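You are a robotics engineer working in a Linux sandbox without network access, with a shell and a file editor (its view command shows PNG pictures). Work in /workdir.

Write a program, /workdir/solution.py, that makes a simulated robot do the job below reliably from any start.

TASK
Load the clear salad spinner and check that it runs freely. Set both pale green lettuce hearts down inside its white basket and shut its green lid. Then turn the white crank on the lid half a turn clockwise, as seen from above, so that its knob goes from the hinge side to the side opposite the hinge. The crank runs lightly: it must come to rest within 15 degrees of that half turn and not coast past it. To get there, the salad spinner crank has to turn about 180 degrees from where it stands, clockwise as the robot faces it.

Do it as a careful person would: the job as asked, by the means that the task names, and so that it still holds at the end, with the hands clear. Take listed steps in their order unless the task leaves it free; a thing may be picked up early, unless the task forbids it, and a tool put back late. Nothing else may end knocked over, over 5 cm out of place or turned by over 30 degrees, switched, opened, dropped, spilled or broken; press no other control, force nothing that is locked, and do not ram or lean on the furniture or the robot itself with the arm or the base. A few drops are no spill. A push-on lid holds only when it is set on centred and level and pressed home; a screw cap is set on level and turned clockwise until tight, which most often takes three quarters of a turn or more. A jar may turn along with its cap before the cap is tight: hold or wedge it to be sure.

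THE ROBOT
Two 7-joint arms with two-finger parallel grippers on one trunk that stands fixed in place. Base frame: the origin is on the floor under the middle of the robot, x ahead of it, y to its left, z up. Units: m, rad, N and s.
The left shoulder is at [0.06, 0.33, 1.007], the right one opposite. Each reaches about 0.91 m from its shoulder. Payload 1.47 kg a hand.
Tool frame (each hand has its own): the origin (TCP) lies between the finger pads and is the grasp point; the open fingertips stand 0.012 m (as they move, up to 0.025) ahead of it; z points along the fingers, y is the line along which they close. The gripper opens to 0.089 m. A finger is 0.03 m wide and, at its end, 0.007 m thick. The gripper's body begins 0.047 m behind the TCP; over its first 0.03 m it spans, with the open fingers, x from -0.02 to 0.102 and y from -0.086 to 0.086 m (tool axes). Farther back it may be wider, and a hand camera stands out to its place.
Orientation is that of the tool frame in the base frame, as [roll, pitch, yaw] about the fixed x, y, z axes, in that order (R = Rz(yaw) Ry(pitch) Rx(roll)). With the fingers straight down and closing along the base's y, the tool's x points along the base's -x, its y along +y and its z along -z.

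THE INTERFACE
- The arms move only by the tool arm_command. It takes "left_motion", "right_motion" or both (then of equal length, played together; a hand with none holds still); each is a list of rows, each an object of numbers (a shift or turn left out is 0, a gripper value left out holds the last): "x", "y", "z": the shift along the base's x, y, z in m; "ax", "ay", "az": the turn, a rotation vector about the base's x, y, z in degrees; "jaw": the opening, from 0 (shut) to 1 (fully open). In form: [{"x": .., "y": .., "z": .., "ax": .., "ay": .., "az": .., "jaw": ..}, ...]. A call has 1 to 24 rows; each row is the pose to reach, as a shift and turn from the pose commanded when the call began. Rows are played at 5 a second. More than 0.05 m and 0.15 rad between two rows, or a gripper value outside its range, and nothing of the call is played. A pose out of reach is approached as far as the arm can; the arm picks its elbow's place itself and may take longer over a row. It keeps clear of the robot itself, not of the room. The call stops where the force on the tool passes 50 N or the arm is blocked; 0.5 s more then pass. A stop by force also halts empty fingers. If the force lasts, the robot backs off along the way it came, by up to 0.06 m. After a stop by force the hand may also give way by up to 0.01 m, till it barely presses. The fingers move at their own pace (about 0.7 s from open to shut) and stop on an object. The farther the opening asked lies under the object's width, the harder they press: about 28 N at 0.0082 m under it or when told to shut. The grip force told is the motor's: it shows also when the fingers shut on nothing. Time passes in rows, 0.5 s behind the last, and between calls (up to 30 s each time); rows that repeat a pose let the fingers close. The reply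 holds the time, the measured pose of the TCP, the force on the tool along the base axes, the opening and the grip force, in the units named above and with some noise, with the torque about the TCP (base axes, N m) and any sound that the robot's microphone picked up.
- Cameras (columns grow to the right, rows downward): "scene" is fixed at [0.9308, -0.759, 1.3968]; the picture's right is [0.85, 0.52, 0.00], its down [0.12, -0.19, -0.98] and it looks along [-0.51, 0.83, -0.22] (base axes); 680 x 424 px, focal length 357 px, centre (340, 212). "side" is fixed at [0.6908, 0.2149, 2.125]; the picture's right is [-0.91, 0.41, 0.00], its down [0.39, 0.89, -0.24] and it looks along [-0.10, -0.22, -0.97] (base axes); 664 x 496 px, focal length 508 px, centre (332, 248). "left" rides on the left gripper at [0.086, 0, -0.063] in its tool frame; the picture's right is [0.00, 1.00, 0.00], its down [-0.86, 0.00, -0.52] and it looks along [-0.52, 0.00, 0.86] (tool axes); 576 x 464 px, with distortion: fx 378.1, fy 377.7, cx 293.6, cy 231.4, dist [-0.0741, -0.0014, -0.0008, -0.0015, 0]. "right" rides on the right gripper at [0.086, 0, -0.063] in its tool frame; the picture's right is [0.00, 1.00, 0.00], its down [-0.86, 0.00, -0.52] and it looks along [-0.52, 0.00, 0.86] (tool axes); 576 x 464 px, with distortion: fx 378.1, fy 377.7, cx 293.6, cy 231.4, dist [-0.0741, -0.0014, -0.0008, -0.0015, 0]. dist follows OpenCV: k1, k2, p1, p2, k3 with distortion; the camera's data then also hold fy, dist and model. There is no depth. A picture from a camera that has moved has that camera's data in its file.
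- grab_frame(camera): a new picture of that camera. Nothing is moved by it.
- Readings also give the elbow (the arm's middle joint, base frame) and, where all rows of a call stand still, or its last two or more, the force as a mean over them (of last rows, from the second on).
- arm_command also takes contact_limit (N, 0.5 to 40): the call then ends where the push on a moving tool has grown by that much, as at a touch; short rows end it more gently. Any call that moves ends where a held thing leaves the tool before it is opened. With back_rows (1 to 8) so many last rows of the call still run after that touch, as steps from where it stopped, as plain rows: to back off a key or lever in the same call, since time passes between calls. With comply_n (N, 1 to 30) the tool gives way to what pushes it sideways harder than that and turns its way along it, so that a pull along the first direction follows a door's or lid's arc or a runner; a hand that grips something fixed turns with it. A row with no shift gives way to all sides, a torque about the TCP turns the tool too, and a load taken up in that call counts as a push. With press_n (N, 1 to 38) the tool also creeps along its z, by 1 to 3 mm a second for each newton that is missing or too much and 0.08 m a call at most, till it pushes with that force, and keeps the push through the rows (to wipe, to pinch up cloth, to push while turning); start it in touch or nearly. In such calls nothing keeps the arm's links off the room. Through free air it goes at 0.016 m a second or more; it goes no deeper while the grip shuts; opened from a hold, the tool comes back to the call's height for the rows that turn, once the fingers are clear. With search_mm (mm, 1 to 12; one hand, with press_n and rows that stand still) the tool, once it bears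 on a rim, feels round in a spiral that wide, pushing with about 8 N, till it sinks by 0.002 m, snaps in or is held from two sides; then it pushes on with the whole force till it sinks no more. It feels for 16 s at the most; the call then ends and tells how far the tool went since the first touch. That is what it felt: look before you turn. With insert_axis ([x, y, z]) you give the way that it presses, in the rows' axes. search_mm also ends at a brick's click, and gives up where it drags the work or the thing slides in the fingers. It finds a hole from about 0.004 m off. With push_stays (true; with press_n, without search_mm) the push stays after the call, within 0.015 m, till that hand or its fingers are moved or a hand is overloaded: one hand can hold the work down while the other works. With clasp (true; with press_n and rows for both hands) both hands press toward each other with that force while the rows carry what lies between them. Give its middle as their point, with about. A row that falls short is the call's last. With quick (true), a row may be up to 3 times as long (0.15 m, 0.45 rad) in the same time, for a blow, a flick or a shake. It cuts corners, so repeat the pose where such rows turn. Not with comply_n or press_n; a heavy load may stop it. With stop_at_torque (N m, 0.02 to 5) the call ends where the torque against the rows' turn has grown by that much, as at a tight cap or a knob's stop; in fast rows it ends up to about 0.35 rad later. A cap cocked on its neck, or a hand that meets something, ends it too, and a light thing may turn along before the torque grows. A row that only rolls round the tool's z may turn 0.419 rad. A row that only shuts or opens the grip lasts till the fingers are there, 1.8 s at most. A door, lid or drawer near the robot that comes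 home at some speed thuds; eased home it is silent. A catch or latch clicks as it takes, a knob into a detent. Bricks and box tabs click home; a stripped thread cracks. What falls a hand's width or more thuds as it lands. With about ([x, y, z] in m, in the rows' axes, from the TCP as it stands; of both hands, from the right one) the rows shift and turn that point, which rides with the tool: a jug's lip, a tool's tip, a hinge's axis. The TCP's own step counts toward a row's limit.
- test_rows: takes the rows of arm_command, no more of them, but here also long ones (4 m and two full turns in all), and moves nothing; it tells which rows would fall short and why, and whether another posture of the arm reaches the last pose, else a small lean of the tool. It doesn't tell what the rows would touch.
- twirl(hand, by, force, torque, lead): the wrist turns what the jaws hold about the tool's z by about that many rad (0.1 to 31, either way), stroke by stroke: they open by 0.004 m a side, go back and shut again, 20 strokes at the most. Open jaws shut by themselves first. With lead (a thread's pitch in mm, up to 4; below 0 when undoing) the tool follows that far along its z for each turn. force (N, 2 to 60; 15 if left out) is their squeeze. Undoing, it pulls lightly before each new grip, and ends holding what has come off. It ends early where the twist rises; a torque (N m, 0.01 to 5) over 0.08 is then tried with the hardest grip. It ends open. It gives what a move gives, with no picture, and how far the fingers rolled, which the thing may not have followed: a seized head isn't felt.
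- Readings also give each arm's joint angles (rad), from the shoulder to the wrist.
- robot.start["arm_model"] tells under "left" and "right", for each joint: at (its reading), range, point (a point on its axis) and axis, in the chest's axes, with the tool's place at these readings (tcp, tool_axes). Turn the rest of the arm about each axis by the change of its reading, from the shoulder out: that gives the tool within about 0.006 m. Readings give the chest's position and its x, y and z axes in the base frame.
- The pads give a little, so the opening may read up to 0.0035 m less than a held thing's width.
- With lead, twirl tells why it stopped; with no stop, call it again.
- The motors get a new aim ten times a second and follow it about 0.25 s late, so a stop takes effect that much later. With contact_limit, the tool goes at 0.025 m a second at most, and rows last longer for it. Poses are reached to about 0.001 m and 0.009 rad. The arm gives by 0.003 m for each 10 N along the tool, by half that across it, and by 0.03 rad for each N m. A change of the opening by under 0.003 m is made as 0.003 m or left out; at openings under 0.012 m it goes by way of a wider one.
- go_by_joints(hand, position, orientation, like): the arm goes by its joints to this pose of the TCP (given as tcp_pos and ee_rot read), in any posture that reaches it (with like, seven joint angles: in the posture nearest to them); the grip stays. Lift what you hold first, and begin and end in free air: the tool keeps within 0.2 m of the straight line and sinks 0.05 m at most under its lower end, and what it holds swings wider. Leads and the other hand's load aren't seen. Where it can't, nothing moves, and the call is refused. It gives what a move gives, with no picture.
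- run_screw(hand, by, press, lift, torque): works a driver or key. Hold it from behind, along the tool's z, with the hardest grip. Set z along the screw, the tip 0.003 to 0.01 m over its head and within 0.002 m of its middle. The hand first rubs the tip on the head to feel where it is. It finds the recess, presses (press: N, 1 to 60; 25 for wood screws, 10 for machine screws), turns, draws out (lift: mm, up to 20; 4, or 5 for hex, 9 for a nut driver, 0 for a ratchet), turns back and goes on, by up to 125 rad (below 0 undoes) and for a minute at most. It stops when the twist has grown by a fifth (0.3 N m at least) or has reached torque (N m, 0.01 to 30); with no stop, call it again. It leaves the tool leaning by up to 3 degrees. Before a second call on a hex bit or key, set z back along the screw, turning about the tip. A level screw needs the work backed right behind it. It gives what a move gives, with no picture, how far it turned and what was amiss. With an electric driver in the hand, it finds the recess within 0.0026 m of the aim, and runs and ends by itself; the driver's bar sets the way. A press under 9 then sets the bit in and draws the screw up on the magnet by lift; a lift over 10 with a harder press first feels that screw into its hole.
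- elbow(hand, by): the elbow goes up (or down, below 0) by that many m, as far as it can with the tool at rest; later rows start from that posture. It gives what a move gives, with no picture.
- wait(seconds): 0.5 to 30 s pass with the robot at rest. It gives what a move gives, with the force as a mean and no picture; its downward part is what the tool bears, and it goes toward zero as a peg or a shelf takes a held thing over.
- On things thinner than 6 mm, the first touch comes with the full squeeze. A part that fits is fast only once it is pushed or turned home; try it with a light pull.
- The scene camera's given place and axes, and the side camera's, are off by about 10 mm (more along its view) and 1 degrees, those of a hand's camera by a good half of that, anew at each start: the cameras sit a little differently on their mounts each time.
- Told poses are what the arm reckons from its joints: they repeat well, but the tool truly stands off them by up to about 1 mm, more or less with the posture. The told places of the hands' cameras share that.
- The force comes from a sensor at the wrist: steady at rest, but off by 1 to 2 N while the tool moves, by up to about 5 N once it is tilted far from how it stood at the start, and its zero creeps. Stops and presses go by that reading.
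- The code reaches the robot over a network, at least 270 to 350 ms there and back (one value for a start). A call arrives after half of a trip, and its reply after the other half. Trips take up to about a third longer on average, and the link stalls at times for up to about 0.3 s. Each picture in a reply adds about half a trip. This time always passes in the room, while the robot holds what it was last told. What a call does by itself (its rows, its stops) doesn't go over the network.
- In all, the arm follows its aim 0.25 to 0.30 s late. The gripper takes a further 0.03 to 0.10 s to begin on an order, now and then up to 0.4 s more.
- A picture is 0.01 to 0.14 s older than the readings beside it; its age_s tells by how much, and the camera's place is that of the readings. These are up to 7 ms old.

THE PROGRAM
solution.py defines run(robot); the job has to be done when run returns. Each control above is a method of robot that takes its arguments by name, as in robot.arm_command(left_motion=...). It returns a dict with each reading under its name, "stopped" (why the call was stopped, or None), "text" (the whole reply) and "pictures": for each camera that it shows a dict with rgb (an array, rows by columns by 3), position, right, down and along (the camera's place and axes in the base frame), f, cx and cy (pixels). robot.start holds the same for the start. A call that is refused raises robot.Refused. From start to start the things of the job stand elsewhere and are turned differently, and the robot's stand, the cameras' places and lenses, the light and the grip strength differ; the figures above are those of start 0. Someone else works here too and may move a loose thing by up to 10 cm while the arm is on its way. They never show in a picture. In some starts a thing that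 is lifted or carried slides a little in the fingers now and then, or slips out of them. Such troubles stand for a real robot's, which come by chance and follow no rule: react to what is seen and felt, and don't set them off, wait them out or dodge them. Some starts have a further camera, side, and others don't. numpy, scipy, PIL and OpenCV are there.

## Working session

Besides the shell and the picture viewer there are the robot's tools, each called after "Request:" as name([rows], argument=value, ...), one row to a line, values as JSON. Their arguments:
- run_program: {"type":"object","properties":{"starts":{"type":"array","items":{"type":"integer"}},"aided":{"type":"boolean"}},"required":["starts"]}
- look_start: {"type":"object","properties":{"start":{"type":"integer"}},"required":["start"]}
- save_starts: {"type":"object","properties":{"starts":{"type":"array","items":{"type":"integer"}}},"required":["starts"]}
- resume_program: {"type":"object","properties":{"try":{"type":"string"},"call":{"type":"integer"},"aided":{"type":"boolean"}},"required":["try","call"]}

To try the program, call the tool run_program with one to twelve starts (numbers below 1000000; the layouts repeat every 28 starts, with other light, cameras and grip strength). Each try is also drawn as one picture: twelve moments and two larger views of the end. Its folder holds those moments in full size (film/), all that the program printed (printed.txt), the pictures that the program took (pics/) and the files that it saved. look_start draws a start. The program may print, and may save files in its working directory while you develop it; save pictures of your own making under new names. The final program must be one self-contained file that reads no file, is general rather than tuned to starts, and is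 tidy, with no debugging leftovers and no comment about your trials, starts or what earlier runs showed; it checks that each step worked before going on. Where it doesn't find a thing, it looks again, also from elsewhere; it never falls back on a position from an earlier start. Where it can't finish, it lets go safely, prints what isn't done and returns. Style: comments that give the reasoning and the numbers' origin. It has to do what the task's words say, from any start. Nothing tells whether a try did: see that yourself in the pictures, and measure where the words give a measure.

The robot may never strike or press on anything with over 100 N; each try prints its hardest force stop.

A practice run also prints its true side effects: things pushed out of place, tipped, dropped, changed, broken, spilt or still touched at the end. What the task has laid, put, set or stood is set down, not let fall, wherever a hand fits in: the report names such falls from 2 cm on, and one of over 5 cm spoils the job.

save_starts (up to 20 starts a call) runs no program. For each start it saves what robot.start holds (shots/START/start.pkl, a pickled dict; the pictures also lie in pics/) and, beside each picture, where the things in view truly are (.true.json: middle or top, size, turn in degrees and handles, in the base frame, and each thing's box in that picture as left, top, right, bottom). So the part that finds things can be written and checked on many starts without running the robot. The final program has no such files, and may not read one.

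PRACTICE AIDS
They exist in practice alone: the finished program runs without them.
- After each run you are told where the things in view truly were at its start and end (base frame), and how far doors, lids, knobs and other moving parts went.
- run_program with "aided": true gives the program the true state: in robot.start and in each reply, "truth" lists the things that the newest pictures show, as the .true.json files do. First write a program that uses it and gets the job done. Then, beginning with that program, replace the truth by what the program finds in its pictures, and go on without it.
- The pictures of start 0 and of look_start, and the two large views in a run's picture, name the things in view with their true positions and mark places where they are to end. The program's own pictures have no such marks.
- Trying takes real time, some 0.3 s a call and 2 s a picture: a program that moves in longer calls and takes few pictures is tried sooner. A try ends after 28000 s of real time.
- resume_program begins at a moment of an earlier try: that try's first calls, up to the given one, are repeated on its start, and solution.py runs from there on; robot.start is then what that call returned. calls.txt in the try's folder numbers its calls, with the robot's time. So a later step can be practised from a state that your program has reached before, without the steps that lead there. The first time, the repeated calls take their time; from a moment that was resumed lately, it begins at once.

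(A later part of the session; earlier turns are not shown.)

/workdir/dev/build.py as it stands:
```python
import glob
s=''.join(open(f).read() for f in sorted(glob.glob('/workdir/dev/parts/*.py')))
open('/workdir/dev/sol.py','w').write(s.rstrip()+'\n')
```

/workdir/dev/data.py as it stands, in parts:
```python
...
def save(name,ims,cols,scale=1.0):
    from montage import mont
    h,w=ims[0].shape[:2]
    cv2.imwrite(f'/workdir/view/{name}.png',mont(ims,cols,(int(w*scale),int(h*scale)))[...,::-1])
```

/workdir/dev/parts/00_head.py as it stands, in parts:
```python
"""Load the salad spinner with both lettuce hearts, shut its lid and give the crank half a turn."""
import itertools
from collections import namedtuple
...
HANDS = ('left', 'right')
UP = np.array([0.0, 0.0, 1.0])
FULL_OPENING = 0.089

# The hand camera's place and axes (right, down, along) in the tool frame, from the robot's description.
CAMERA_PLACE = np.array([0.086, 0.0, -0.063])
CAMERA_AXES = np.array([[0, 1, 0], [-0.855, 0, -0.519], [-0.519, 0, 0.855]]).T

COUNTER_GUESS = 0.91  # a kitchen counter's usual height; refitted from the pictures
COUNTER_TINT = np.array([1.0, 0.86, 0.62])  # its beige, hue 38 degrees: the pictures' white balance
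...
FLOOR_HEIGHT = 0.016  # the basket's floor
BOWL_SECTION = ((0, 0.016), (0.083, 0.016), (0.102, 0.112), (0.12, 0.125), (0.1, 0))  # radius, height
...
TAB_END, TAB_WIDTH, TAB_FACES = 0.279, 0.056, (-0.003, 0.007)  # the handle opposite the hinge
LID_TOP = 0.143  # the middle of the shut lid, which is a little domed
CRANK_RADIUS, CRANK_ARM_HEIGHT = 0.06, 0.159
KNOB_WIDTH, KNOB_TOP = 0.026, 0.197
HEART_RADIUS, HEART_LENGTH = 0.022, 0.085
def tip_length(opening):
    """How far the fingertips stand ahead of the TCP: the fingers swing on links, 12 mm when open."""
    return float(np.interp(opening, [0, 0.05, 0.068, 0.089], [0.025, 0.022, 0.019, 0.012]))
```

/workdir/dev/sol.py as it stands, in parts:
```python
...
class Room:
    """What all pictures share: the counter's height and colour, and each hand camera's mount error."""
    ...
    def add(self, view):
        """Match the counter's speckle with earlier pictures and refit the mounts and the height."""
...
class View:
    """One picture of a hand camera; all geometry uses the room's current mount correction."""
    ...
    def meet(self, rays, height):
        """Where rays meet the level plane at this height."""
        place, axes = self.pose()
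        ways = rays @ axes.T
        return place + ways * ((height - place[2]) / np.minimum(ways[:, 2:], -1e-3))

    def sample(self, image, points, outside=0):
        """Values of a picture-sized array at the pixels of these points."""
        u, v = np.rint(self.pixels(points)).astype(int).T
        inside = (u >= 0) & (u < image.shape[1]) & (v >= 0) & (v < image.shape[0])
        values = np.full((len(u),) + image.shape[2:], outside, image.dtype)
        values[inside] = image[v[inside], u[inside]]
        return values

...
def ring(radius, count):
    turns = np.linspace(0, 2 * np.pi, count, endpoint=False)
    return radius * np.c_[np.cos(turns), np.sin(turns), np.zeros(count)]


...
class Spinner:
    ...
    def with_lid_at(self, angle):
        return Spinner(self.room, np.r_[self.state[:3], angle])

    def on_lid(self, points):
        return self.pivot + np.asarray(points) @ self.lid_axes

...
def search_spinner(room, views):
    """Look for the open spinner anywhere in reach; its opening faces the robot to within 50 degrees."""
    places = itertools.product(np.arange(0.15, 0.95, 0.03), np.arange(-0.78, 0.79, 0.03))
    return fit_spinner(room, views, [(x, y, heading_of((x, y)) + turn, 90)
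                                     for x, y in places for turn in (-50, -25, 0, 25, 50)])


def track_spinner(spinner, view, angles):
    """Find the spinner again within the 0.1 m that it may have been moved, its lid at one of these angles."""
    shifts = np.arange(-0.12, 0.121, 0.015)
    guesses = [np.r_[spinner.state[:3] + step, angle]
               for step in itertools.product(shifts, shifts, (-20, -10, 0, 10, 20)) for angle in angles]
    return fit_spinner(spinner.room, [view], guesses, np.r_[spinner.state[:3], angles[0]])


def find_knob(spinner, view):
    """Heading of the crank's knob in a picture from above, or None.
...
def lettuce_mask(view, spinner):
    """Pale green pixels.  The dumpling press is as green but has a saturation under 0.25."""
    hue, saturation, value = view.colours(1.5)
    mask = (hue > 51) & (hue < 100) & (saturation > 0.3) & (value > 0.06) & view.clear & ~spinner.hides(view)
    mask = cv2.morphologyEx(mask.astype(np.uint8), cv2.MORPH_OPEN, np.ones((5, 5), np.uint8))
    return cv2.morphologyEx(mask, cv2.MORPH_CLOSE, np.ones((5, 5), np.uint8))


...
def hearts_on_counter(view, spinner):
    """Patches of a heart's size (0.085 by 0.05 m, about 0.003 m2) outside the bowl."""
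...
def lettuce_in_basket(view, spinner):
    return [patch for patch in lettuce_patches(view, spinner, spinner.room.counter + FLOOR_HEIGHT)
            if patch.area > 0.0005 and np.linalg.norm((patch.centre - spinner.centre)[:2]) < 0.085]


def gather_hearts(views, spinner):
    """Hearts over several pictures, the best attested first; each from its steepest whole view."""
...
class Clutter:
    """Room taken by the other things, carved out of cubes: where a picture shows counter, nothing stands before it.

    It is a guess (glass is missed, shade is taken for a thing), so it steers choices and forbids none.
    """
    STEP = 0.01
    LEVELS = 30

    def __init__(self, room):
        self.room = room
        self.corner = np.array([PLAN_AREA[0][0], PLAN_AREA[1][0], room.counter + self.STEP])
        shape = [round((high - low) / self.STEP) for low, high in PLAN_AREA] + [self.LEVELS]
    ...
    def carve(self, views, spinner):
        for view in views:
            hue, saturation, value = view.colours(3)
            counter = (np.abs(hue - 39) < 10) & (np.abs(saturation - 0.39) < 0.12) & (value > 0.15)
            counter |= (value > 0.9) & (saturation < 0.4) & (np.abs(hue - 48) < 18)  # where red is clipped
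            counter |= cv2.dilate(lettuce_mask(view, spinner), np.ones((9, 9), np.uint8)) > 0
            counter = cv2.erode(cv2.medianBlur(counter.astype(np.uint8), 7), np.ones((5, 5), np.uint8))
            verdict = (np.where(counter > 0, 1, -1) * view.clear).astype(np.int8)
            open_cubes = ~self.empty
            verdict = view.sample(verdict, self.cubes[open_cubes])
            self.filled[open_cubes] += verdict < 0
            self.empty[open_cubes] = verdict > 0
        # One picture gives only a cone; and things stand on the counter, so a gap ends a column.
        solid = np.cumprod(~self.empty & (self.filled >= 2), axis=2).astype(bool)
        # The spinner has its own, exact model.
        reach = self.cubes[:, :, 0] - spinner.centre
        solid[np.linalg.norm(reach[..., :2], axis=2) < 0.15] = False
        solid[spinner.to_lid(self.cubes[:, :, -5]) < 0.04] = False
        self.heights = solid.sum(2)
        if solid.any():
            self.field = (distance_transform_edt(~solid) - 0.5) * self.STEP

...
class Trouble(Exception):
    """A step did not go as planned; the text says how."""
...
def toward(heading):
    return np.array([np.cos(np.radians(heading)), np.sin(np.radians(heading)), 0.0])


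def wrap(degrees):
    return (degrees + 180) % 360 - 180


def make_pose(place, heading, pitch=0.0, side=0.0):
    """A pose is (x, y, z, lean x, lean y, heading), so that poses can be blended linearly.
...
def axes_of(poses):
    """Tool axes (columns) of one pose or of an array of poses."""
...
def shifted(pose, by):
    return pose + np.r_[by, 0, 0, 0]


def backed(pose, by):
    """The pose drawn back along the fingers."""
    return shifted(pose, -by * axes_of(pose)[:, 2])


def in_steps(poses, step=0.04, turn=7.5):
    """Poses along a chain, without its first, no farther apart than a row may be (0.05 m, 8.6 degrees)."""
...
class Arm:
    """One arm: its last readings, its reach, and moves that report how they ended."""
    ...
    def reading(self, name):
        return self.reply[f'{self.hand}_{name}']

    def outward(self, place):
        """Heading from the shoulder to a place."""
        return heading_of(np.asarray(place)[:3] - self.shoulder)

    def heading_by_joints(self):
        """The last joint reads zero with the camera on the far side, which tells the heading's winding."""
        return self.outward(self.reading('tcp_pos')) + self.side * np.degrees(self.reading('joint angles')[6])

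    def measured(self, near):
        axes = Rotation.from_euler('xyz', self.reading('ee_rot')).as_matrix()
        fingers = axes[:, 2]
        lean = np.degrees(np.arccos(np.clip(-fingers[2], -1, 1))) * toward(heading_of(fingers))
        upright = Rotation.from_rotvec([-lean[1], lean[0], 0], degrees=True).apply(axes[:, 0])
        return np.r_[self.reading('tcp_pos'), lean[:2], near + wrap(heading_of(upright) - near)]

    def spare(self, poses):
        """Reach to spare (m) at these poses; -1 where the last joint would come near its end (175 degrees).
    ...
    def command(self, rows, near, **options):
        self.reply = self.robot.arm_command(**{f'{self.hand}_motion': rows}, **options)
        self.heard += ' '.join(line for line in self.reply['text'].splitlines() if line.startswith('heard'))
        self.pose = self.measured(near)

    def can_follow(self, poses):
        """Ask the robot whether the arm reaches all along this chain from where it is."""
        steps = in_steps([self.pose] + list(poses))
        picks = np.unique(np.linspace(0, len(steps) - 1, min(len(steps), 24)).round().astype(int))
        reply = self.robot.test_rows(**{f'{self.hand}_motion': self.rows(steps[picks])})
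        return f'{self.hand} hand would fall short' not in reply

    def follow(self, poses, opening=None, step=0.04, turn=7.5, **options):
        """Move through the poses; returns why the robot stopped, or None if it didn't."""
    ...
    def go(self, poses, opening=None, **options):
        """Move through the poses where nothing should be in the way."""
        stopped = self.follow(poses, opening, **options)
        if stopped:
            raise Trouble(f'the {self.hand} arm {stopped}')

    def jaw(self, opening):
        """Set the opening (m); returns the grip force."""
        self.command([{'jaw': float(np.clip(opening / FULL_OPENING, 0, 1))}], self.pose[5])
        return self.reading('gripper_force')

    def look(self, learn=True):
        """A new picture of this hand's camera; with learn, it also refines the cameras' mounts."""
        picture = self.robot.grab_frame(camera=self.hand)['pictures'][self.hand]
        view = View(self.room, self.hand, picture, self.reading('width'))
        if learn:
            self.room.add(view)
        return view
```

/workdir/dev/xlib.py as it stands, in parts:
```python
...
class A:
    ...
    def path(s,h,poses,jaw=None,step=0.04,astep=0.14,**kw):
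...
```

View /workdir/view/m.png

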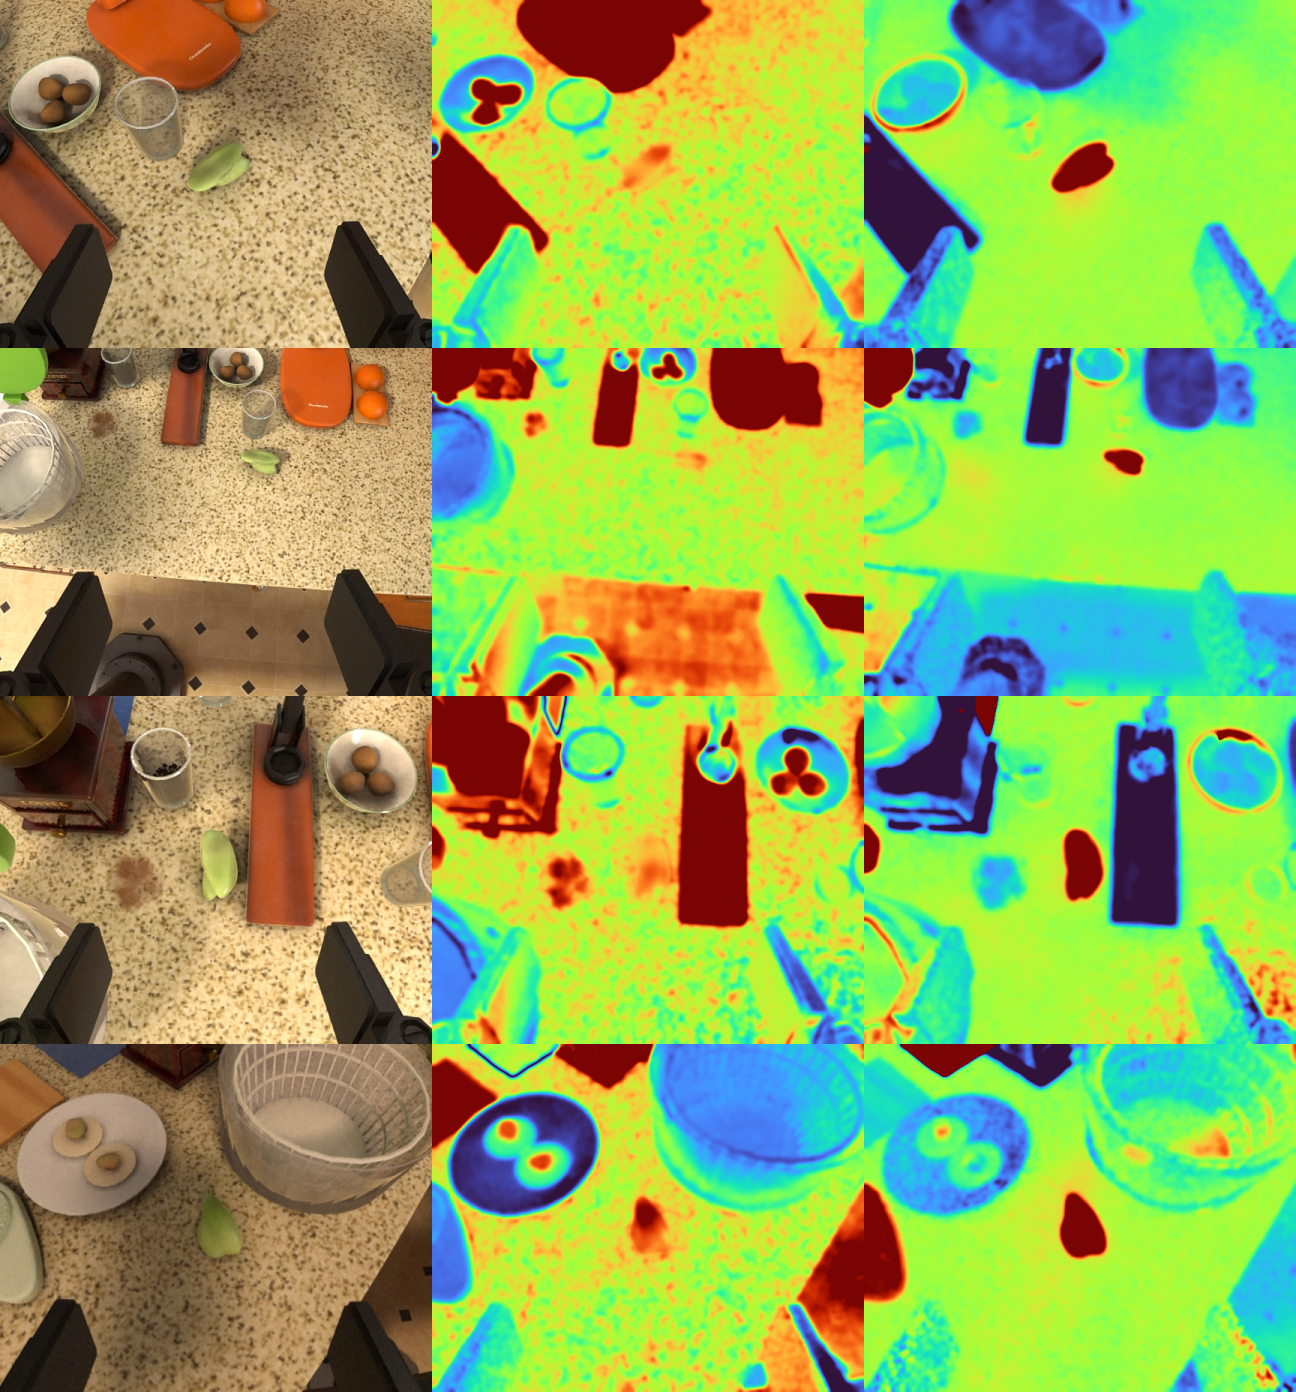

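```bash
cd /workdir && python - <<'EOF'
p='/workdir/dev/parts/30_hearts.py'
s=open(p).read()
s=s.replace('''        self.heights = solid.sum(2)
''','''        # Nearer than the nearest matched speckle lies the gap before the counter, whose floor is no thing.
        speckle = np.vstack([view.meet(rays, self.room.counter) for view, _, rays, _ in self.room.matches])
        bearing, distance = np.arctan2(self.cubes[:, :, 0, 1], self.cubes[:, :, 0, 0]), np.hypot(*speckle[:, :2].T)
        for middle in np.radians(np.arange(-175, 180, 10)):
            alike = np.abs(np.arctan2(speckle[:, 1], speckle[:, 0]) - middle) < 0.15
            edge = np.percentile(distance[alike], 3) if alike.any() else np.inf
            solid[(np.abs(bearing - middle) < 0.088) & (np.hypot(*self.cubes[:, :, 0, :2].T).T < edge)] = False
        self.heights = solid.sum(2)
''')
s=s.replace("It is a guess (glass is missed, shade is taken for a thing)","It is a guess (glass is missed, flat things come out too tall)")
open(p,'w').write(s)
EOF
cat > dev/parts/60_plan.py <<'EOF'
# ---------------------------------------------------------------- planning

Grasp = namedtuple('Grasp', 'arm pose hover opening load pitch side')


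def hand_balls(opening):
    """The hand as balls (x, y, z, radius) in the tool frame, from its description and its outline in pictures."""
    tip, half = tip_length(opening), opening / 2
    # The knuckles swing out and back as the fingers open.
    knuckle = np.array([np.interp(opening, [0, 0.05, 0.068, 0.089], ends)
                        for ends in ([0.052, 0.074, 0.081, 0.088], [-0.04, -0.053, -0.06, -0.07])]) - [0.012, 0]
    balls = []
    for side in (-1, 1):
        for x in (-0.011, 0, 0.011):
            balls += [(x, side * (half + 0.0035), tip - back, 0.004) for back in (0.004, 0.012)]
            balls += [(x * 0.85, side * (half + 0.006), tip - back, 0.006) for back in (0.022, 0.033)]
        link = np.vstack([np.linspace([half + 0.011, tip - 0.046], knuckle, 4), (knuckle + [0.04, -0.095]) / 2])
        balls += [(x, side * y, z, 0.012) for x in (-0.006, 0.006) for y, z in link]
        balls += [(0, side * 0.034, -0.067, 0.02), (0, side * 0.025, -0.095, 0.03), (0, side * 0.016, -0.128, 0.038)]
        balls += [(0.092, side * 0.007, -0.078, 0.023)]  # camera
        balls += [(-0.046, side * 0.008, z, 0.014) for z in (-0.094, -0.11)]  # box on the other side
    balls += [(0, 0, -0.067, 0.02), (0.062, 0, -0.103, 0.017), (0, 0, -0.165, 0.04), (0, 0, -0.21, 0.045),
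              (0, 0, -0.255, 0.05)]
    return np.array(balls)


def placed(balls, poses):
    """Centres of tool-frame balls at each pose."""
    poses = np.atleast_2d(poses)
    return poses[:, None, :3] + balls[:, :3] @ axes_of(poses).transpose(0, 2, 1)


def clearance(distance, balls, poses):
    """Least gap at each pose between the balls and what this distance function stands for."""
    return (distance(placed(balls, poses)) - balls[:, 3]).min(1)


def lacking(gap, wanted):
    """Cost that grows from 0 at the wanted gap to 1 at a touch, and on beyond it."""
    return np.maximum(1 - gap / wanted, 0) ** 2


def lean_to_reach(arm, pose, spare=0.015):
    """The pose with its fingers leant away from the shoulder as little as the arm's reach needs."""
    leans = np.arange(0, 50, 1.0)[:, None] * np.r_[0, 0, 0, toward(arm.outward(pose))[:2], 0]
    enough = arm.spare(pose + leans) >= spare
    return pose + leans[enough.argmax()]


def way_out(pose):
    """The most upright direction in the plane of the fingers: along it, they pass either side of a thing."""
    closing = axes_of(pose)[:, 1]
    way = UP - closing[2] * closing
    return way / np.linalg.norm(way)


def plan_route(arm, goal, balls, spinner, clutter):
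    """Poses from where the arm is to the goal: straight, or over waypoints higher up and nearer the shoulder."""
    start = arm.pose
    routes = [[goal]]
    for rise, pull in itertools.product((0, 0.05, 0.12, 0.2), (0, 0.08, 0.16)):
        top = min(max(start[2], goal[2]) + rise, max(arm.home[2], start[2], goal[2]))
        ends = [np.r_[pose[:2] - pull * toward(arm.outward(pose))[:2], top, pose[3:]] for pose in (start, goal)]
        routes += [[lean_to_reach(arm, pose) for pose in via] + [goal]
                   for via in ([ends[0]], [ends[1]], ends, [(ends[0] + ends[1]) / 2])]
    routes.append([arm.home, goal])

    def cost(route):
        steps = in_steps([start] + route, 0.015, 6)
        gap = clearance(spinner.distance, balls, steps)
        low = (placed(balls, steps)[..., 2] - balls[:, 3]).min(1) - spinner.room.counter
        return (10 * lacking(gap, 0.025).sum() + 10 * lacking(low, 0.02).sum() + 100 * (arm.spare(steps) < 0.004).sum()
                + 0.5 * np.minimum(lacking(clearance(clutter.distance, balls, steps), 0.025), 2).sum()
                + 0.04 * len(steps))

    return sorted(routes, key=cost)


def plan_view(arm, target, height, spinner, clutter, keep=()):
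    """A pose from which the hand's camera looks down on the target from this height, past the points to keep in sight."""
    out = arm.outward(target)
    offsets = np.vstack([np.zeros(3), ring(0.04, 6), ring(0.08, 8), ring(0.13, 8)])
    poses = np.array([make_pose(target + offset + height * UP, out + turn, pitch) for offset in offsets
                      for turn in (-60, -30, 0, 30, 60) for pitch in (25, 31, 38, 45, 55)])
    axes, cameras = axes_of(poses), poses[:, :3].copy()
    poses[:, :3] -= axes @ CAMERA_PLACE
    sight = np.einsum('nij,ni->nj', axes @ CAMERA_AXES, target - cameras)
    # The fingers begin 14 degrees below the picture's middle, so the target belongs a little above it.
    off_centre = np.hypot(sight[:, 0] / sight[:, 2], sight[:, 1] / sight[:, 2] + 0.03)
    balls = hand_balls(FULL_OPENING)
    cost = (20 * off_centre ** 2 + 10 * (np.linalg.norm((cameras - target)[:, :2], axis=1) / height) ** 2
            + 0.003 * np.abs(poses[:, 5] - out) + 100 * (arm.spare(poses) < 0.015)
            + 20 * lacking(clearance(spinner.distance, balls, poses), 0.04)
            + np.minimum(lacking(clearance(clutter.distance, balls, poses), 0.03), 2))
    for point in keep:
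        line = point + np.linspace(0.1, 0.9, 17)[:, None, None] * (cameras - point)
        cost += 2 * lacking(spinner.distance(line).min(0), 0.015)
    return poses[cost.argmin()]


def plan_grasps(arms, heart, spinner, clutter, failed):
    """Ways to take a heart across its narrow side, the best first; those like a failed one come late."""
    flat = heart.outline - heart.centre
    narrow = min(np.arange(0, 180, 2), key=lambda h: np.ptp(flat @ toward(h)))
    options = []
    for turn in (0, -12, 12, -24, 24):
        along, across = toward(narrow + turn - 90), toward(narrow + turn)
        # The pads are 0.03 m wide: centre them on the outline that they will meet, but open for all of it.
        between = flat[np.abs(flat @ along) < 0.015] @ across
        middle = heart.centre + across * (between.max() + between.min()) / 2
        opening = min(2 * np.abs((heart.outline - middle) @ across).max() + 0.016, FULL_OPENING)
        balls = hand_balls(opening)
        body = heart.centre + np.outer((-0.02, 0, 0.02), toward(narrow - 90))
        for arm, flip in itertools.product(arms, (-90, 90)):
            out = arm.outward(middle)
            heading = out + wrap(narrow + turn + flip - out)
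            pitch, side = np.array(list(itertools.product(range(-30, 46, 5), range(-20, 21, 4)))).T
            poses = np.array([make_pose(middle, heading, p, s) for p, s in zip(pitch, side)])
            fingers = axes_of(poses)[:, :, 2]
            # The tips go 0.013 m past the heart's middle, or less where they would come within 4 mm of the counter.
            poses[:, :3] += fingers * (0.013 - tip_length(opening))
            low = (placed(balls, poses)[..., 2] - balls[:, 3]).min(1) - spinner.room.counter
            short = np.maximum(0.004 - low, 0) / -fingers[:, 2]
            poses[:, :3] -= fingers * short[:, None]
            for ways in (-fingers, np.array([way_out(pose) for pose in poses])):
                stages = [poses + np.c_[ways * lift, 0 * ways] for lift in (0, 0.025, 0.05, HOVER)]
                gap = np.min([clearance(spinner.distance, balls, stage) for stage in stages], 0)
                crowd = np.minimum(lacking(clearance(clutter.distance, balls, np.vstack(stages)), 0.015), 6)
                # The basket is best entered with the camera on the far side and some 20 degrees of pitch.
                cost = (15 * lacking(gap, 0.015) + 0.3 * crowd.reshape(4, -1).sum(0) + (turn / 15) ** 2
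                        + (short / 0.005) ** 2 + (side / 16) ** 2 + ((pitch - 12) / 25) ** 2
                        + 0.002 * abs(heading - out) + 2 * np.linalg.norm(middle - arm.shoulder))
                for bad in failed:
                    if np.linalg.norm(bad[:3] - middle) < 0.03:
                        cost += 6 * np.exp(-(((poses - bad)[:, 3:] / 15) ** 2).sum(1))
                fit = (gap > 0.002) & (short < 0.01) & (np.minimum(arm.spare(poses), arm.spare(stages[-1])) > 0.008)
                for i in np.nonzero(fit)[0][np.argsort(cost[fit])[:3]]:
                    load = np.c_[(body - poses[i, :3]) @ axes_of(poses[i]), np.full(3, HEART_RADIUS)]
                    options.append((cost[i], Grasp(arm, poses[i], stages[-1][i], opening, load, pitch[i], side[i])))
    return [grasp for _, grasp in sorted(options, key=lambda option: option[0])]


def plan_setting_down(grasp, opening, spinner, inside, failed):
    """Poses that rest the held heart on the basket's floor, clear of the lettuce already there, the best first."""
    arm, load = grasp.arm, grasp.load
    out = arm.outward(spinner.centre)
    spots = np.array([(x, y, 0) for x, y in itertools.product(np.arange(-0.045, 0.046, 0.0075), repeat=2)
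                      if np.hypot(x, y) < 0.046])
    turns = np.array(list(itertools.product(out + np.arange(-135, 136, 15), range(-10, 41, 5), range(-24, 25, 6))))
    bases = np.array([make_pose(np.zeros(3), *turn) for turn in turns])
    held = placed(load, bases)
    bases[:, :3] = spinner.centre - held[:, 1]
    bases[:, 2] += FLOOR_HEIGHT + HEART_RADIUS + held[:, 1, 2] - held[..., 2].min(1)
    # The heart should arrive as level as it lay, so that it has nowhere to fall when let go.
    effort = ((turns[:, 1] - grasp.pitch) / 20) ** 2 + ((turns[:, 2] - grasp.side) / 30) ** 2 + (turns[:, 2] / 25) ** 2
    effort += 0.002 * np.abs(turns[:, 0] - out) + 1000 * (arm.spare(bases) < 0)
    order = np.argsort(effort)[:250]
    poses = (bases[order, None] + np.c_[spots, 0 * spots]).reshape(-1, 6)
    cost = np.repeat(effort[order], len(spots))
    balls = hand_balls(opening)
    gap = clearance(spinner.distance, balls, poses)
    fit = (gap > 0.001) & (arm.spare(poses) > 0.008)
    poses, cost, gap = poses[fit], cost[fit], gap[fit]
    held = placed(load, poses)
    wall = BOWL_SECTION[1][0] - HEART_RADIUS - np.linalg.norm((held - spinner.centre)[..., :2], axis=2).max(1)
    cost += 8 * lacking(gap, 0.01) + 2 * lacking(wall, 0.004)
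    if inside:
        others = np.vstack([lying_balls(patch) for patch in inside])

        def to_others(points):
            return (np.linalg.norm(points[..., None, :] - others[:, :3], axis=-1) - others[:, 3]).min(-1)
        cost += 0.3 * lacking(clearance(to_others, np.vstack([load, balls[balls[:, 2] > -0.03]]), poses), 0.004)
    else:
        # Two hearts fit side by side when the first lies 0.035 m off the middle.
        aside = np.abs(np.einsum('ni,ni->n', (held[:, 1] - spinner.centre) * [1, 1, 0], axes_of(poses)[:, :, 1]))
        cost += 6 * lacking(aside, 0.04)
    for bad in failed:
        cost += 6 * np.exp(-(((poses - bad) / [0.015, 0.015, 1, 20, 20, 30]) ** 2).sum(1))
    ranked = []
    for pose in poses[np.argsort(cost)[:60]]:
        # Straight up, leaning as the reach demands, till the heart is 0.03 m over the rim.
        shaft = np.array([lean_to_reach(arm, shifted(pose, lift * UP), 0.008) for lift in np.linspace(0.14, 0, 6)])
        steps = in_steps(shaft, 0.01)
        if (arm.spare(steps).min() > 0.004
                and clearance(spinner.distance, balls, steps).min() > min(0.005, clearance(spinner.distance, balls, pose)[0]) - 0.001):
            ranked.append(shaft)
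    return ranked


def lying_balls(patch):
    """A lying heart as balls along its length."""
    flat = (patch.outline - patch.centre)[:, :2]
    along = np.linalg.eigh(np.cov(flat.T))[1][:, 1]
    ends = np.percentile(flat @ along, [0, 100]) + [HEART_RADIUS, -HEART_RADIUS]
    return np.c_[patch.centre + np.outer(np.linspace(*ends, 4), np.r_[along, 0]), np.full(4, HEART_RADIUS)]


def plan_strokes(arms, spinner, start, turn):
    """(arm, poses, opening) that take the knob from its heading through this turn, the most upright first.

    The jaws are a loose cage, one finger ahead of the knob and one behind.  They needn't be square
    to its way: 25 degrees off at either end saves 50 degrees of the wrist's roll.
    """
    engaged = 0.02  # how far the fingers reach down the 0.036 m knob
    options = []
    shares = np.linspace(0, 1, int(abs(turn) / 6) + 2)
    for arm, skew, offset in itertools.product(arms, (0, 12, 25), (-360, -180, 0, 180, 360)):
        skew = min(skew, abs(turn) / 2)
        headings = start + offset + turn * shares + np.sign(turn) * skew * (1 - 2 * shares)

        def cage(knobs):
            places = [spinner.knob(knob, KNOB_TOP - engaged / 2) for knob in knobs]
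            poses = [lean_to_reach(arm, make_pose(place, h), 0.02) for place, h in zip(places, headings)]
            return np.array([backed(pose, tip_length(0.035) - engaged / 2) for pose in poses])
        poses = cage(start + turn * shares)
        # A cage that leans sideways takes up more of its own opening.
        tilts = np.abs(axes_of(poses)[:, 2, 1])
        needed = KNOB_WIDTH * np.sqrt(1 - tilts ** 2) + (engaged + 0.004) * tilts
        opening = needed.max() + 0.006
        lag = np.degrees((opening - needed[-1]) / 2 / np.cos(np.radians(skew)) / CRANK_RADIUS)
        poses = cage(start + (turn + np.sign(turn) * lag) * shares)
        gap = clearance(spinner.to_lid, hand_balls(opening + 0.02), poses).min()
        if arm.spare(poses).min() > 0.008 and gap > 0.008 and tilts.max() < 0.5:
            wound = np.abs(poses[:, 5] - arm.outward(spinner.centre)).max()
            options.append((tilts.max() + 0.002 * skew + 0.002 * wound, (arm, poses, opening)))
    return [stroke for _, stroke in sorted(options, key=lambda option: option[0])]


EOF
cat > dev/parts/70_job.py <<'EOF'
# ---------------------------------------------------------------- the job

def note(*words):
    pass


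class Job:
    """The three steps in their order; each is checked, and tried afresh after trouble."""

    def __init__(self, robot):
        self.robot = robot
        self.room = Room()
        self.arms = [Arm(robot, self.room, hand) for hand in HANDS]
        self.spinner = self.clutter = None
        self.hearts = []  # on the counter, as last seen
        self.inside = []  # patches of lettuce in the basket
        self.failed = []  # poses at which the hand met something
        self.knob_start = None
        self.undone = ['load both lettuce hearts', 'shut the lid', 'turn the crank']

    def run(self):
        self.survey()
        for step in (self.load, self.shut_lid, self.turn_crank):
            step()
            self.undone.pop(0)

    def retrying(self, attempt, tries):
        """Repeat an attempt until it tells that its step is done."""
        why = 'it took too many tries'
        for _ in range(tries):
            try:
                if attempt():
                    return
            except (Trouble, self.robot.Refused) as trouble:
                why = str(trouble)
                print('Trying again:', why)
                self.withdraw()
        raise Trouble(why)

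    # Moving about

    def nearest(self, place):
        return min(self.arms, key=lambda arm: np.linalg.norm(place - arm.shoulder))

    def travel(self, arm, goal, opening=None, load=None, **options):
        """Go to a pose through free air, with the other arm out of the way."""
        for other in self.arms:
            if other is not arm:
                self.park(other)
        self.steer(arm, goal, opening, load, **options)

    def steer(self, arm, goal, opening=None, load=None, **options):
        balls = hand_balls(arm.reading('width'))
        balls = np.vstack([balls] + [more for more in (load, opening and hand_balls(opening)) if np.ndim(more)])
        for route in plan_route(arm, goal, balls, self.spinner, self.clutter)[:6]:
            if arm.can_follow(route):
                return arm.go(route, opening, **options)
        raise Trouble(f'the {arm.hand} arm found no way to a pose')

    def park(self, arm):
        """Bring the arm home, and into its plain posture if its wrist has turned over on the way."""
        if np.abs(arm.pose - arm.home)[:3].max() > 0.01 or np.abs(arm.pose - arm.home)[3:].max() > 5:
            try:
                if self.spinner is None:
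                    arm.go([arm.home])
                else:
                    self.steer(arm, arm.home)
            except Trouble:
                # Joint moves swing wide, so first get as far up and back as this posture allows.
                with contextlib.suppress(Trouble):
                    arm.follow([np.r_[arm.home[:3], arm.pose[3:]]])
                arm.unwind()
        joints = arm.reading('joint angles')
        if abs(joints[4]) > 1.3 or joints[5] < 0.3:
            arm.unwind()

    def withdraw(self):
        """Take both hands home."""
        for arm in self.arms:
            self.park(arm)

    def back_out(self, arm, by=0.05):
        """After trouble close to things, leave the way the fingers point."""
        with contextlib.suppress(Trouble):
            arm.follow([backed(arm.pose, by)], step=0.02)

    # Looking

    def survey(self):
        """Look over the counter, from farther out and round if the spinner or a heart is still missing."""
        # Offsets from the shoulder (ahead, outward), heading (outward) and pitch of each look, 0.45 m over the counter.
        rounds = ([(0.24, 0.09, 45, 50), (0.39, 0.03, -5, 50), (0.36, -0.11, -40, 65)],
                  [(0.1, 0.22, 90, 45), (0.3, 0.22, 30, 55), (0.45, 0.1, 10, 65), (0.42, -0.1, -20, 45)])
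        views = []
        if not self.room.views:
            for arm in self.arms:
                self.room.add(View(self.room, arm.hand, self.robot.start['pictures'][arm.hand], arm.reading('width')))
                # Unroll the wrist while the fingers still hang down.
                arm.go([make_pose(arm.home[:3] - 0.02 * UP, np.clip(arm.pose[5], -90, 90)), arm.home])
        for looks in rounds:
            for arm in self.arms:
                for ahead, aside, heading, pitch in looks:
                    pose = make_pose(arm.shoulder + [ahead, aside * arm.side, 0.353], heading * arm.side, pitch)
                    if self.spinner is None:
                        arm.go([pose], FULL_OPENING)
                    elif clearance(self.spinner.distance, hand_balls(FULL_OPENING), pose)[0] > 0.03:
                        self.travel(arm, pose, FULL_OPENING)
                    views.append(arm.look())
                self.park(arm)
            self.spinner = search_spinner(self.room, views) or self.spinner
            if self.spinner is not None:
                self.clutter = Clutter(self.room)
                self.clutter.carve(self.room.views, self.spinner)
                self.hearts = gather_hearts(views, self.spinner)
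                note('survey', self.spinner.state, [h.centre for h in self.hearts], self.room.counter)
                if len(self.hearts) + self.loaded() >= 2:
                    return
        if self.spinner is None:
            raise Trouble('the open salad spinner was not found')

    def look_down(self, arm, target, height, keep=()):
        self.travel(arm, plan_view(arm, target, height, self.spinner, self.clutter, keep), FULL_OPENING)
        return arm.look()

    def look_at_lid(self, arm, angles):
        """Measure the spinner anew from before its lid; returns the picture."""
        for turn, pitch, away in ((0, 0, 0.36), (20, -8, 0.42), (-20, -8, 0.42)):
            target = self.spinner.with_lid_at(angles[0]).on_lid([0.135, 0, 0])
            pose = make_pose(target, self.spinner.hinge + turn - 15 * arm.side, 40 + 0.55 * angles[0] + pitch)
            pose = shifted(pose, -axes_of(pose) @ (CAMERA_PLACE + away * CAMERA_AXES[:, 2]))
            self.travel(arm, lean_to_reach(arm, pose), FULL_OPENING)
            view = arm.look()
            if self.track(view, angles):
                return view
        raise Trouble('the spinner was not found again')

    def track(self, view, angles):
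        found = track_spinner(self.spinner, view, angles)
        note('track', found and found.state)
        self.spinner = found or self.spinner
        return found is not None

    def loaded(self):
        """Hearts in the basket, by the green that they show: 0.0024 to 0.0031 m2 each, less where they overlap."""
        area = sum(patch.area for patch in self.inside)
        return int(area > 0.0012) + int(area > 0.0039)

    def look_in_basket(self, arm):
        floor = self.spinner.centre + FLOOR_HEIGHT * UP
        self.inside = lettuce_in_basket(self.look_down(arm, floor, 0.3, floor + ring(0.06, 4)), self.spinner)
        note('inside', [(p.centre, p.area) for p in self.inside])

    # The lettuce

    def load(self):
        self.retrying(self.load_one, 8)

    def load_one(self):
        if not self.hearts:
            self.look_in_basket(self.nearest(self.spinner.centre))
            if self.loaded() == 2:
                return True
            self.survey()
            if not self.hearts:
                raise Trouble('a lettuce heart was not found')
        heart = self.hearts.pop(0)
        arm = self.nearest(heart.centre)
        self.look_at_lid(arm, [self.spinner.angle])
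        grasp = self.reach_for(heart)
        before = sum(patch.area for patch in self.inside)
        try:
            self.carry(grasp)
        except (Trouble, self.robot.Refused):
            self.put_back(grasp)
            self.hearts = []
            raise
        self.look_in_basket(grasp.arm)
        if sum(patch.area for patch in self.inside) < before + 0.0005:
            self.hearts = []
            raise Trouble('the heart is not seen in the basket')
        return before > 0.0012

    def reach_for(self, heart):
        """Put the open fingers round a heart, following it if it is moved meanwhile."""
        for _ in range(5):
            arm = self.nearest(heart.centre)
            view = self.look_down(arm, heart.centre, 0.27, heart.centre + ring(0.04, 4))
            self.clutter.carve([view], self.spinner)
            seen = min(hearts_on_counter(view, self.spinner), default=None,
                       key=lambda h: np.linalg.norm(h.centre - heart.centre))
            if seen is None or np.linalg.norm(seen.centre - heart.centre) > 0.16:
                raise Trouble('a heart is no longer where it was')
            moved, heart = np.linalg.norm(seen.centre - heart.centre), seen
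            note('heart', heart.centre, heart.area, heart.whole, moved)
            if moved > 0.03:
                continue
            grasps = plan_grasps(self.arms, heart, self.spinner, self.clutter, self.failed)[:12]
            grasp = next((g for g in grasps if g.arm.can_follow([g.hover, g.pose])), None)
            if grasp is None:
                raise Trouble('no grasp reaches the heart')
            arm = grasp.arm
            note('grasp', arm.hand, grasp.pose, grasp.hover, grasp.opening, grasp.pitch, grasp.side)
            self.travel(arm, grasp.hover, grasp.opening)
            if not self.still_there(arm, heart):
                continue
            # A touch within 8 mm of the goal still leaves the pads on the heart's middle.
            arm.follow([grasp.pose], contact_limit=2.5, step=0.01)
            if np.linalg.norm((arm.pose - grasp.pose)[:3]) > 0.008:
                self.failed.append(grasp.pose)
            elif self.still_there(arm, heart):
                return grasp
            arm.go([grasp.hover], step=0.02)
        raise Trouble('the fingers did not get round the heart')

    def still_there(self, arm, heart):
        """Whether a new picture shows lettuce within the heart's outline, as far as the fingers let it be seen."""
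        view = arm.look(learn=False)
        spots = heart.centre + 0.75 * (heart.outline - heart.centre)
        share = view.sample(lettuce_mask(view, self.spinner), spots)[view.sample(view.clear, spots)]
        note('still', len(share) / len(spots), share.mean() if len(share) else None)
        return len(share) > 0 and share.mean() > 0.85

    def squeeze(self, arm):
        """Close on the heart with about 5 N: ten times its weight, and under the 7 N that dent soft food."""
        stiffness = 2300  # N/m, of pads and lettuce together
        opening = arm.reading('width')
        while True:
            opening -= 0.003  # the least step that the gripper makes
            if opening < 0.028:
                raise Trouble('the fingers closed on no heart')
            force = arm.jaw(opening)
            if force > 3.5:
                return
            if force > 0.7:
                # A whole further step would press too hard; a finer one has to start from wider open.
                touch = opening + force / stiffness
                arm.jaw(touch + 0.001)
                opening = touch - 0.0022
                if arm.jaw(opening) > 3:
                    return

    def hold(self, arm):
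        if arm.reading('gripper_force') < 1:
            raise Trouble('the heart slipped out of the fingers')

    def carry(self, grasp):
        """Take the heart, lower it until the basket bears it, and let go."""
        arm = grasp.arm
        self.squeeze(arm)
        arm.go([grasp.hover], step=0.015)
        self.hold(arm)
        released = arm.reading('width') + 0.01
        for _ in range(3):
            shafts = plan_setting_down(grasp, released, self.spinner, self.inside, self.failed)[:8]
            shaft = next((s for s in shafts if arm.can_follow(s)), None)
            if shaft is None:
                raise Trouble('no way into the basket')
            note('shaft', shaft[0], shaft[-1])
            self.travel(arm, shaft[0], load=grasp.load, step=0.025)
            self.hold(arm)
            arm.follow([*shaft[1:], shifted(shaft[-1], -0.012 * UP)], contact_limit=2, step=0.01)
            self.hold(arm)
            # Any higher than half a heart, and the hand has met the bowl or the other heart.
            landed = arm.pose[2] - shaft[-1][2] < 0.015
            note('landed', arm.pose[2] - shaft[-1][2])
            if landed:
                arm.jaw(released)
            else:
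                self.failed.append(shaft[-1])
            arm.go([pose for pose in shaft[::-1] if pose[2] > arm.pose[2] + 0.005] or [shaft[0]], step=0.015)
            if landed:
                return
        raise Trouble('the heart could not be set down in the basket')

    def put_back(self, grasp):
        """After trouble, set a heart that is still held down where it came from; else just get clear."""
        arm = grasp.arm
        if arm.reading('gripper_force') > 1:
            if np.linalg.norm((arm.pose - grasp.pose)[:3]) > HOVER + 0.01:
                self.travel(arm, grasp.hover, load=grasp.load, step=0.025)
            arm.follow([shifted(grasp.pose, -0.005 * UP)], contact_limit=2, step=0.01)
        arm.jaw(arm.reading('width') + 0.01)
        with contextlib.suppress(Trouble):
            arm.follow([lean_to_reach(arm, shifted(arm.pose, HOVER * way_out(arm.pose)))], step=0.02)

    # The lid

    def shut_lid(self):
        self.retrying(self.work_lid, 8)

    def work_lid(self):
        """Do the next part of shutting, going by the angle at which the lid is seen."""
        arm = self.nearest(self.spinner.centre)
        self.look_at_lid(arm, [self.spinner.angle, *range(0, 101, 10)])
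        try:
            if self.spinner.angle > 70:
                self.pull_lid(arm)
            elif self.spinner.angle > 8:
                self.lower_lid(arm)
            else:
                return self.press_lid(arm)
        except Trouble:
            arm.jaw(0.076)
            self.back_out(arm, 0.06)
            raise
        return False

    def pull_lid(self, arm):
        """Grip the tab across its width and draw the lid over to 60 degrees, where the hinge's friction holds it.

        The tab's faces can't be reached while it stands upright.  The hand turns along with the lid,
        since a tab that has to twist between the pads works its way out.
        """
        def stroke(pitch):
            return np.array([backed(make_pose(self.spinner.with_lid_at(angle).on_lid([TAB_END - 0.006, 0, 0.002]),
                                              self.spinner.hinge, pitch + 0.65 * (self.spinner.angle - angle)), 0.004)
                             for angle in np.linspace(self.spinner.angle, 60, 11)])
        # The lowest pitch in reach keeps the wrist from bending backward.
        pitch = next((p for p in range(70, 121, 5) if arm.spare(stroke(p)).min() > 0.012), 120)
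        self.travel(arm, backed(stroke(pitch)[0], 0.12), 0.08)
        self.confirm_lid(arm)
        poses = stroke(pitch)
        arm.go([backed(poses[0], 0.05)])
        arm.go([poses[0]], contact_limit=4, step=0.01)
        if arm.jaw(TAB_WIDTH - 0.003) < 3:
            raise Trouble('the fingers closed on no tab')
        arm.go(poses[1:])
        self.spinner = self.spinner.with_lid_at(60)
        arm.jaw(0.076)
        arm.go([backed(poses[-1], 0.09)], step=0.02)

    def confirm_lid(self, arm):
        """Check from close by that the spinner stands where the plan has it, and refine that."""
        before = self.spinner
        if self.track(arm.look(learn=False), [before.angle]):
            change = np.abs(self.spinner.state - before.state)
            if change[:2].max() > 0.015 or change[2:].max() > 6:
                raise Trouble('the spinner has moved')

    def lower_lid(self, arm):
        """Cage the tab loosely by its faces and ease the lid down onto its catch.

        The upper finger pushes at first; below about 35 degrees the lid would fall, and rests on the lower one.
        With a pitch of 58 degrees the tab stays within 32 degrees of the fingers all the way,
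        where it takes up 0.021 m of the 0.03 m opening.
        """
        side = min((1, -1), key=lambda s: abs(self.spinner.hinge + 90 * s - arm.outward(self.spinner.centre)))

        def cage(angle):
            place = self.spinner.with_lid_at(angle).on_lid([TAB_END - 0.006, 0, 0.002])
            return backed(make_pose(place, self.spinner.hinge + 90 * side, 0, -58 * side), 0.016)
        self.travel(arm, backed(cage(self.spinner.angle), 0.1), 0.06)
        self.confirm_lid(arm)
        arm.go([cage(self.spinner.angle)], contact_limit=4, step=0.01)
        arm.jaw(0.03)
        # The catch bears the lid at 2.5 degrees.
        arm.go([cage(angle) for angle in np.arange(self.spinner.angle - 3, 8, -3)] + [cage(8)])
        arm.go([cage(3)], step=0.005)
        self.spinner = self.spinner.with_lid_at(2.5)
        arm.jaw(0.055)
        arm.go([backed(cage(3), 0.08)], step=0.02)

    def press_lid(self, arm):
        """Press the lid through its catch, no harder than it takes.

        The spot is 0.1 m from the middle: near the catch, yet over the bowl's foot so that nothing tips.
        """
        spot = self.spinner.centre - 0.1 * toward(self.spinner.hinge) + LID_TOP * UP
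        pose = lean_to_reach(arm, make_pose(spot + 0.07 * UP, arm.outward(spot)), 0.012)
        axes = axes_of(pose)
        # The TCP's place when the lowest corner of the shut fingertips meets the shut lid.
        seated = backed(np.r_[spot + 0.015 * abs(axes[2, 0]) * UP, pose[3:]], tip_length(0))
        above = shifted(seated, 0.04 * UP)
        self.travel(arm, above, 0.0)
        arm.follow([shifted(seated, -0.008 * UP)], contact_limit=3, step=0.01)
        arm.heard = ''
        shut = False
        for force in (10, 16, 23, 30, 38):
            arm.command([{'z': 0.0}] * 6, arm.pose[5], press_n=force)
            # On its catch the lid stands 0.01 m higher at this spot, and yields 0.004 m before it snaps.
            rise = arm.pose[2] - seated[2]
            note('press', force, rise, arm.heard)
            shut = abs(rise) < 0.003 or ('click' in arm.heard and abs(rise) < 0.006)
            if shut or rise < 0:
                break
        arm.go([above], step=0.02)
        if not shut:
            raise Trouble('the lid did not go home')
        self.spinner = self.spinner.with_lid_at(0)
        return True

    # The crank

    def turn_crank(self):
        self.turned = 0.0
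        self.retrying(self.work_crank, 10)

    def work_crank(self):
        """Measure how far the crank has come; if that isn't half a turn, move it on."""
        arm = self.nearest(self.spinner.centre)
        for height, back in ((0.3, 0.02), (0.34, 0.06)):
            middle = self.spinner.centre + LID_TOP * UP - back * toward(self.spinner.hinge)
            view = self.look_down(arm, middle, height)
            knob = find_knob(self.spinner, view) if self.track(view, [0]) else None
            if knob is not None:
                break
        else:
            self.look_at_lid(arm, [0])
            raise Trouble("the crank's knob was not found")
        # Counted from the hinge, so that it holds even if the bowl has turned on the counter.
        self.turned += wrap(self.spinner.hinge - knob - self.turned)
        note('knob', knob, self.turned)
        if abs(self.turned - 180) < 5:
            return True
        # Clockwise from above, headings fall.  Aim a degree short rather than past the mark.
        for share in (1, 0.5, 0.25):
            turn = -(179 - self.turned) * share
            for arm, poses, opening in plan_strokes(self.arms, self.spinner, knob, turn)[:6]:
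                above = lean_to_reach(arm, shifted(poses[0], 0.06 * way_out(poses[0])), 0.01)
                if arm.can_follow([above, *poses]):
                    note('stroke', arm.hand, poses[0], poses[-1], opening)
                    self.stroke(arm, above, poses, opening)
                    self.turned -= turn
                    return False
        raise Trouble('no stroke reaches the knob')

    def stroke(self, arm, above, poses, opening):
        self.travel(arm, above, opening + 0.02)
        try:
            arm.go([poses[0]], contact_limit=3, step=0.01)
            arm.jaw(opening)
            # At 15 degrees a second the basket's friction stops the crank as soon as the push ends.
            arm.go(poses[1:], step=0.0033, contact_limit=10)
        finally:
            arm.jaw(opening + 0.02)
            with contextlib.suppress(Trouble):
                arm.follow([lean_to_reach(arm, shifted(arm.pose, 0.06 * way_out(arm.pose)), 0.01)], step=0.02)


def run(robot):
    job = Job(robot)
    try:
        job.run()
        print('Done: both hearts are in the basket, the lid is shut and the crank has made half a turn.')
    except (Trouble, robot.Refused) as trouble:
        print(f'Stopped: {trouble}. Not done: {", ".join(job.undone)}.')
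    try:
        job.withdraw()
    except (Trouble, robot.Refused) as trouble:
        print(f'The hands could not be taken home: {trouble}.')
EOF
python - <<'EOF'
p='/workdir/dev/parts/50_arm.py'
s=open(p).read()
s=s.replace('''    def jaw(self, opening):''','''    def unwind(self):
        """Go home by the joints, into the plain posture there: elbow up, wrist bent forward."""
        angles = Rotation.from_matrix(axes_of(self.home)).as_euler('xyz')
        self.reply = self.robot.go_by_joints(hand=self.hand, position=self.home[:3].tolist(),
                                             orientation=angles.tolist(), like=[0, -0.915, 0, 1.9, 0, 1.375, 0])
        self.pose = self.measured(self.heading_by_joints())

    def jaw(self, opening):''')
open(p,'w').write(s)
p='/workdir/dev/parts/00_head.py'
s=open(p).read()
s=s.replace("import itertools","import contextlib\nimport itertools")
s=s.replace("FULL_OPENING = 0.089\n","FULL_OPENING = 0.089\nHOVER = 0.075  # the last stretch to a heart, gone slowly; its start has the fingertips 0.035 m over the heart\n")
open(p,'w').write(s)
EOF
python dev/build.py
cat > solution.py <<'EOF'
import sys; sys.path.insert(0,'/workdir/dev')
import numpy as np
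np.set_printoptions(precision=4,suppress=True,linewidth=250)
import sol, wrap as W
def run(robot):
    r=W.Spy(robot); sol.note=r.note
    try: sol.run(r)
    finally: r.save()
EOF
cp solution.py dev/devsolution.py
```

```text
(no output)
```

Request:
run_program(starts=[1], aided=true)

```text
start 1: the program ran to its end; ended at 249 s after 127 calls; force stops 0; side effects: none; picture: runs/015_start1/film.png
truly, at the start (base frame, m): lettuce heart middle [0.628, 0.28, 0.932], turned -138.0 degrees; salad spinner basket inside top [0.65, -0.05, 0.926], turned -90.0 degrees; lettuce heart middle [0.631, -0.443, 0.93], turned -150.0 degrees; salad spinner lid middle [0.782, -0.05, 1.172], turned to 90.0 degrees (shut 0.0, open 100.0); salad spinner crank middle [0.808, -0.05, 1.137], turned to -90.0 degrees (shut 0.0, open 360.0)
truly, at the end (base frame, m): lettuce heart middle [0.632, -0.019, 0.948], turned 162.0 degrees; salad spinner basket inside top [0.65, -0.05, 0.926], turned -62.0 degrees; lettuce heart middle [0.667, -0.084, 0.946], turned 140.0 degrees; salad spinner lid middle [0.646, -0.05, 1.044], turned to -0.0 degrees (shut 0.0, open 100.0); salad spinner crank middle [0.619, -0.05, 1.07], turned to 90.0 degrees (shut 0.0, open 360.0)
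truly, parts that move: salad spinner lid turns from 0 (shut) to 100 (open) degrees: 90 at the start, -0 to 90 on the way, -0 at the end; salad spinner crank turns from 0 (shut) to 360 (open) degrees: -90 at the start, -90 to 90 on the way, 90 at the end; salad spinner basket turns from 0 (shut) to 360 (open) degrees: -0 at the start, -0 to 692.2 on the way, 692.2 at the end; dumpling press lever turns from 0 (shut) to 105 (open) degrees: 105 at the start, 105 to 105 on the way, 105 at the end; peninsula top drawer slides from 0 (shut) to 408 (open) mm: 0 at the start, 0 to 0 on the way, 0 at the end; peninsula third drawer slides from 0 (shut) to 408 (open) mm: 0 at the start, 0 to 0 on the way, 0 at the end; coffee mill crank turns from 0 (shut) to 360 (open) degrees: 0 at the start, 0 to 0 on the way, 0 at the end; coffee mill drawer slides from 0 (shut) to 75 (open) mm: 0 at the start, 0 to 0 on the way, 0 at the end
Done: both hearts are in the basket, the lid is shut and the crank has made half a turn.
```

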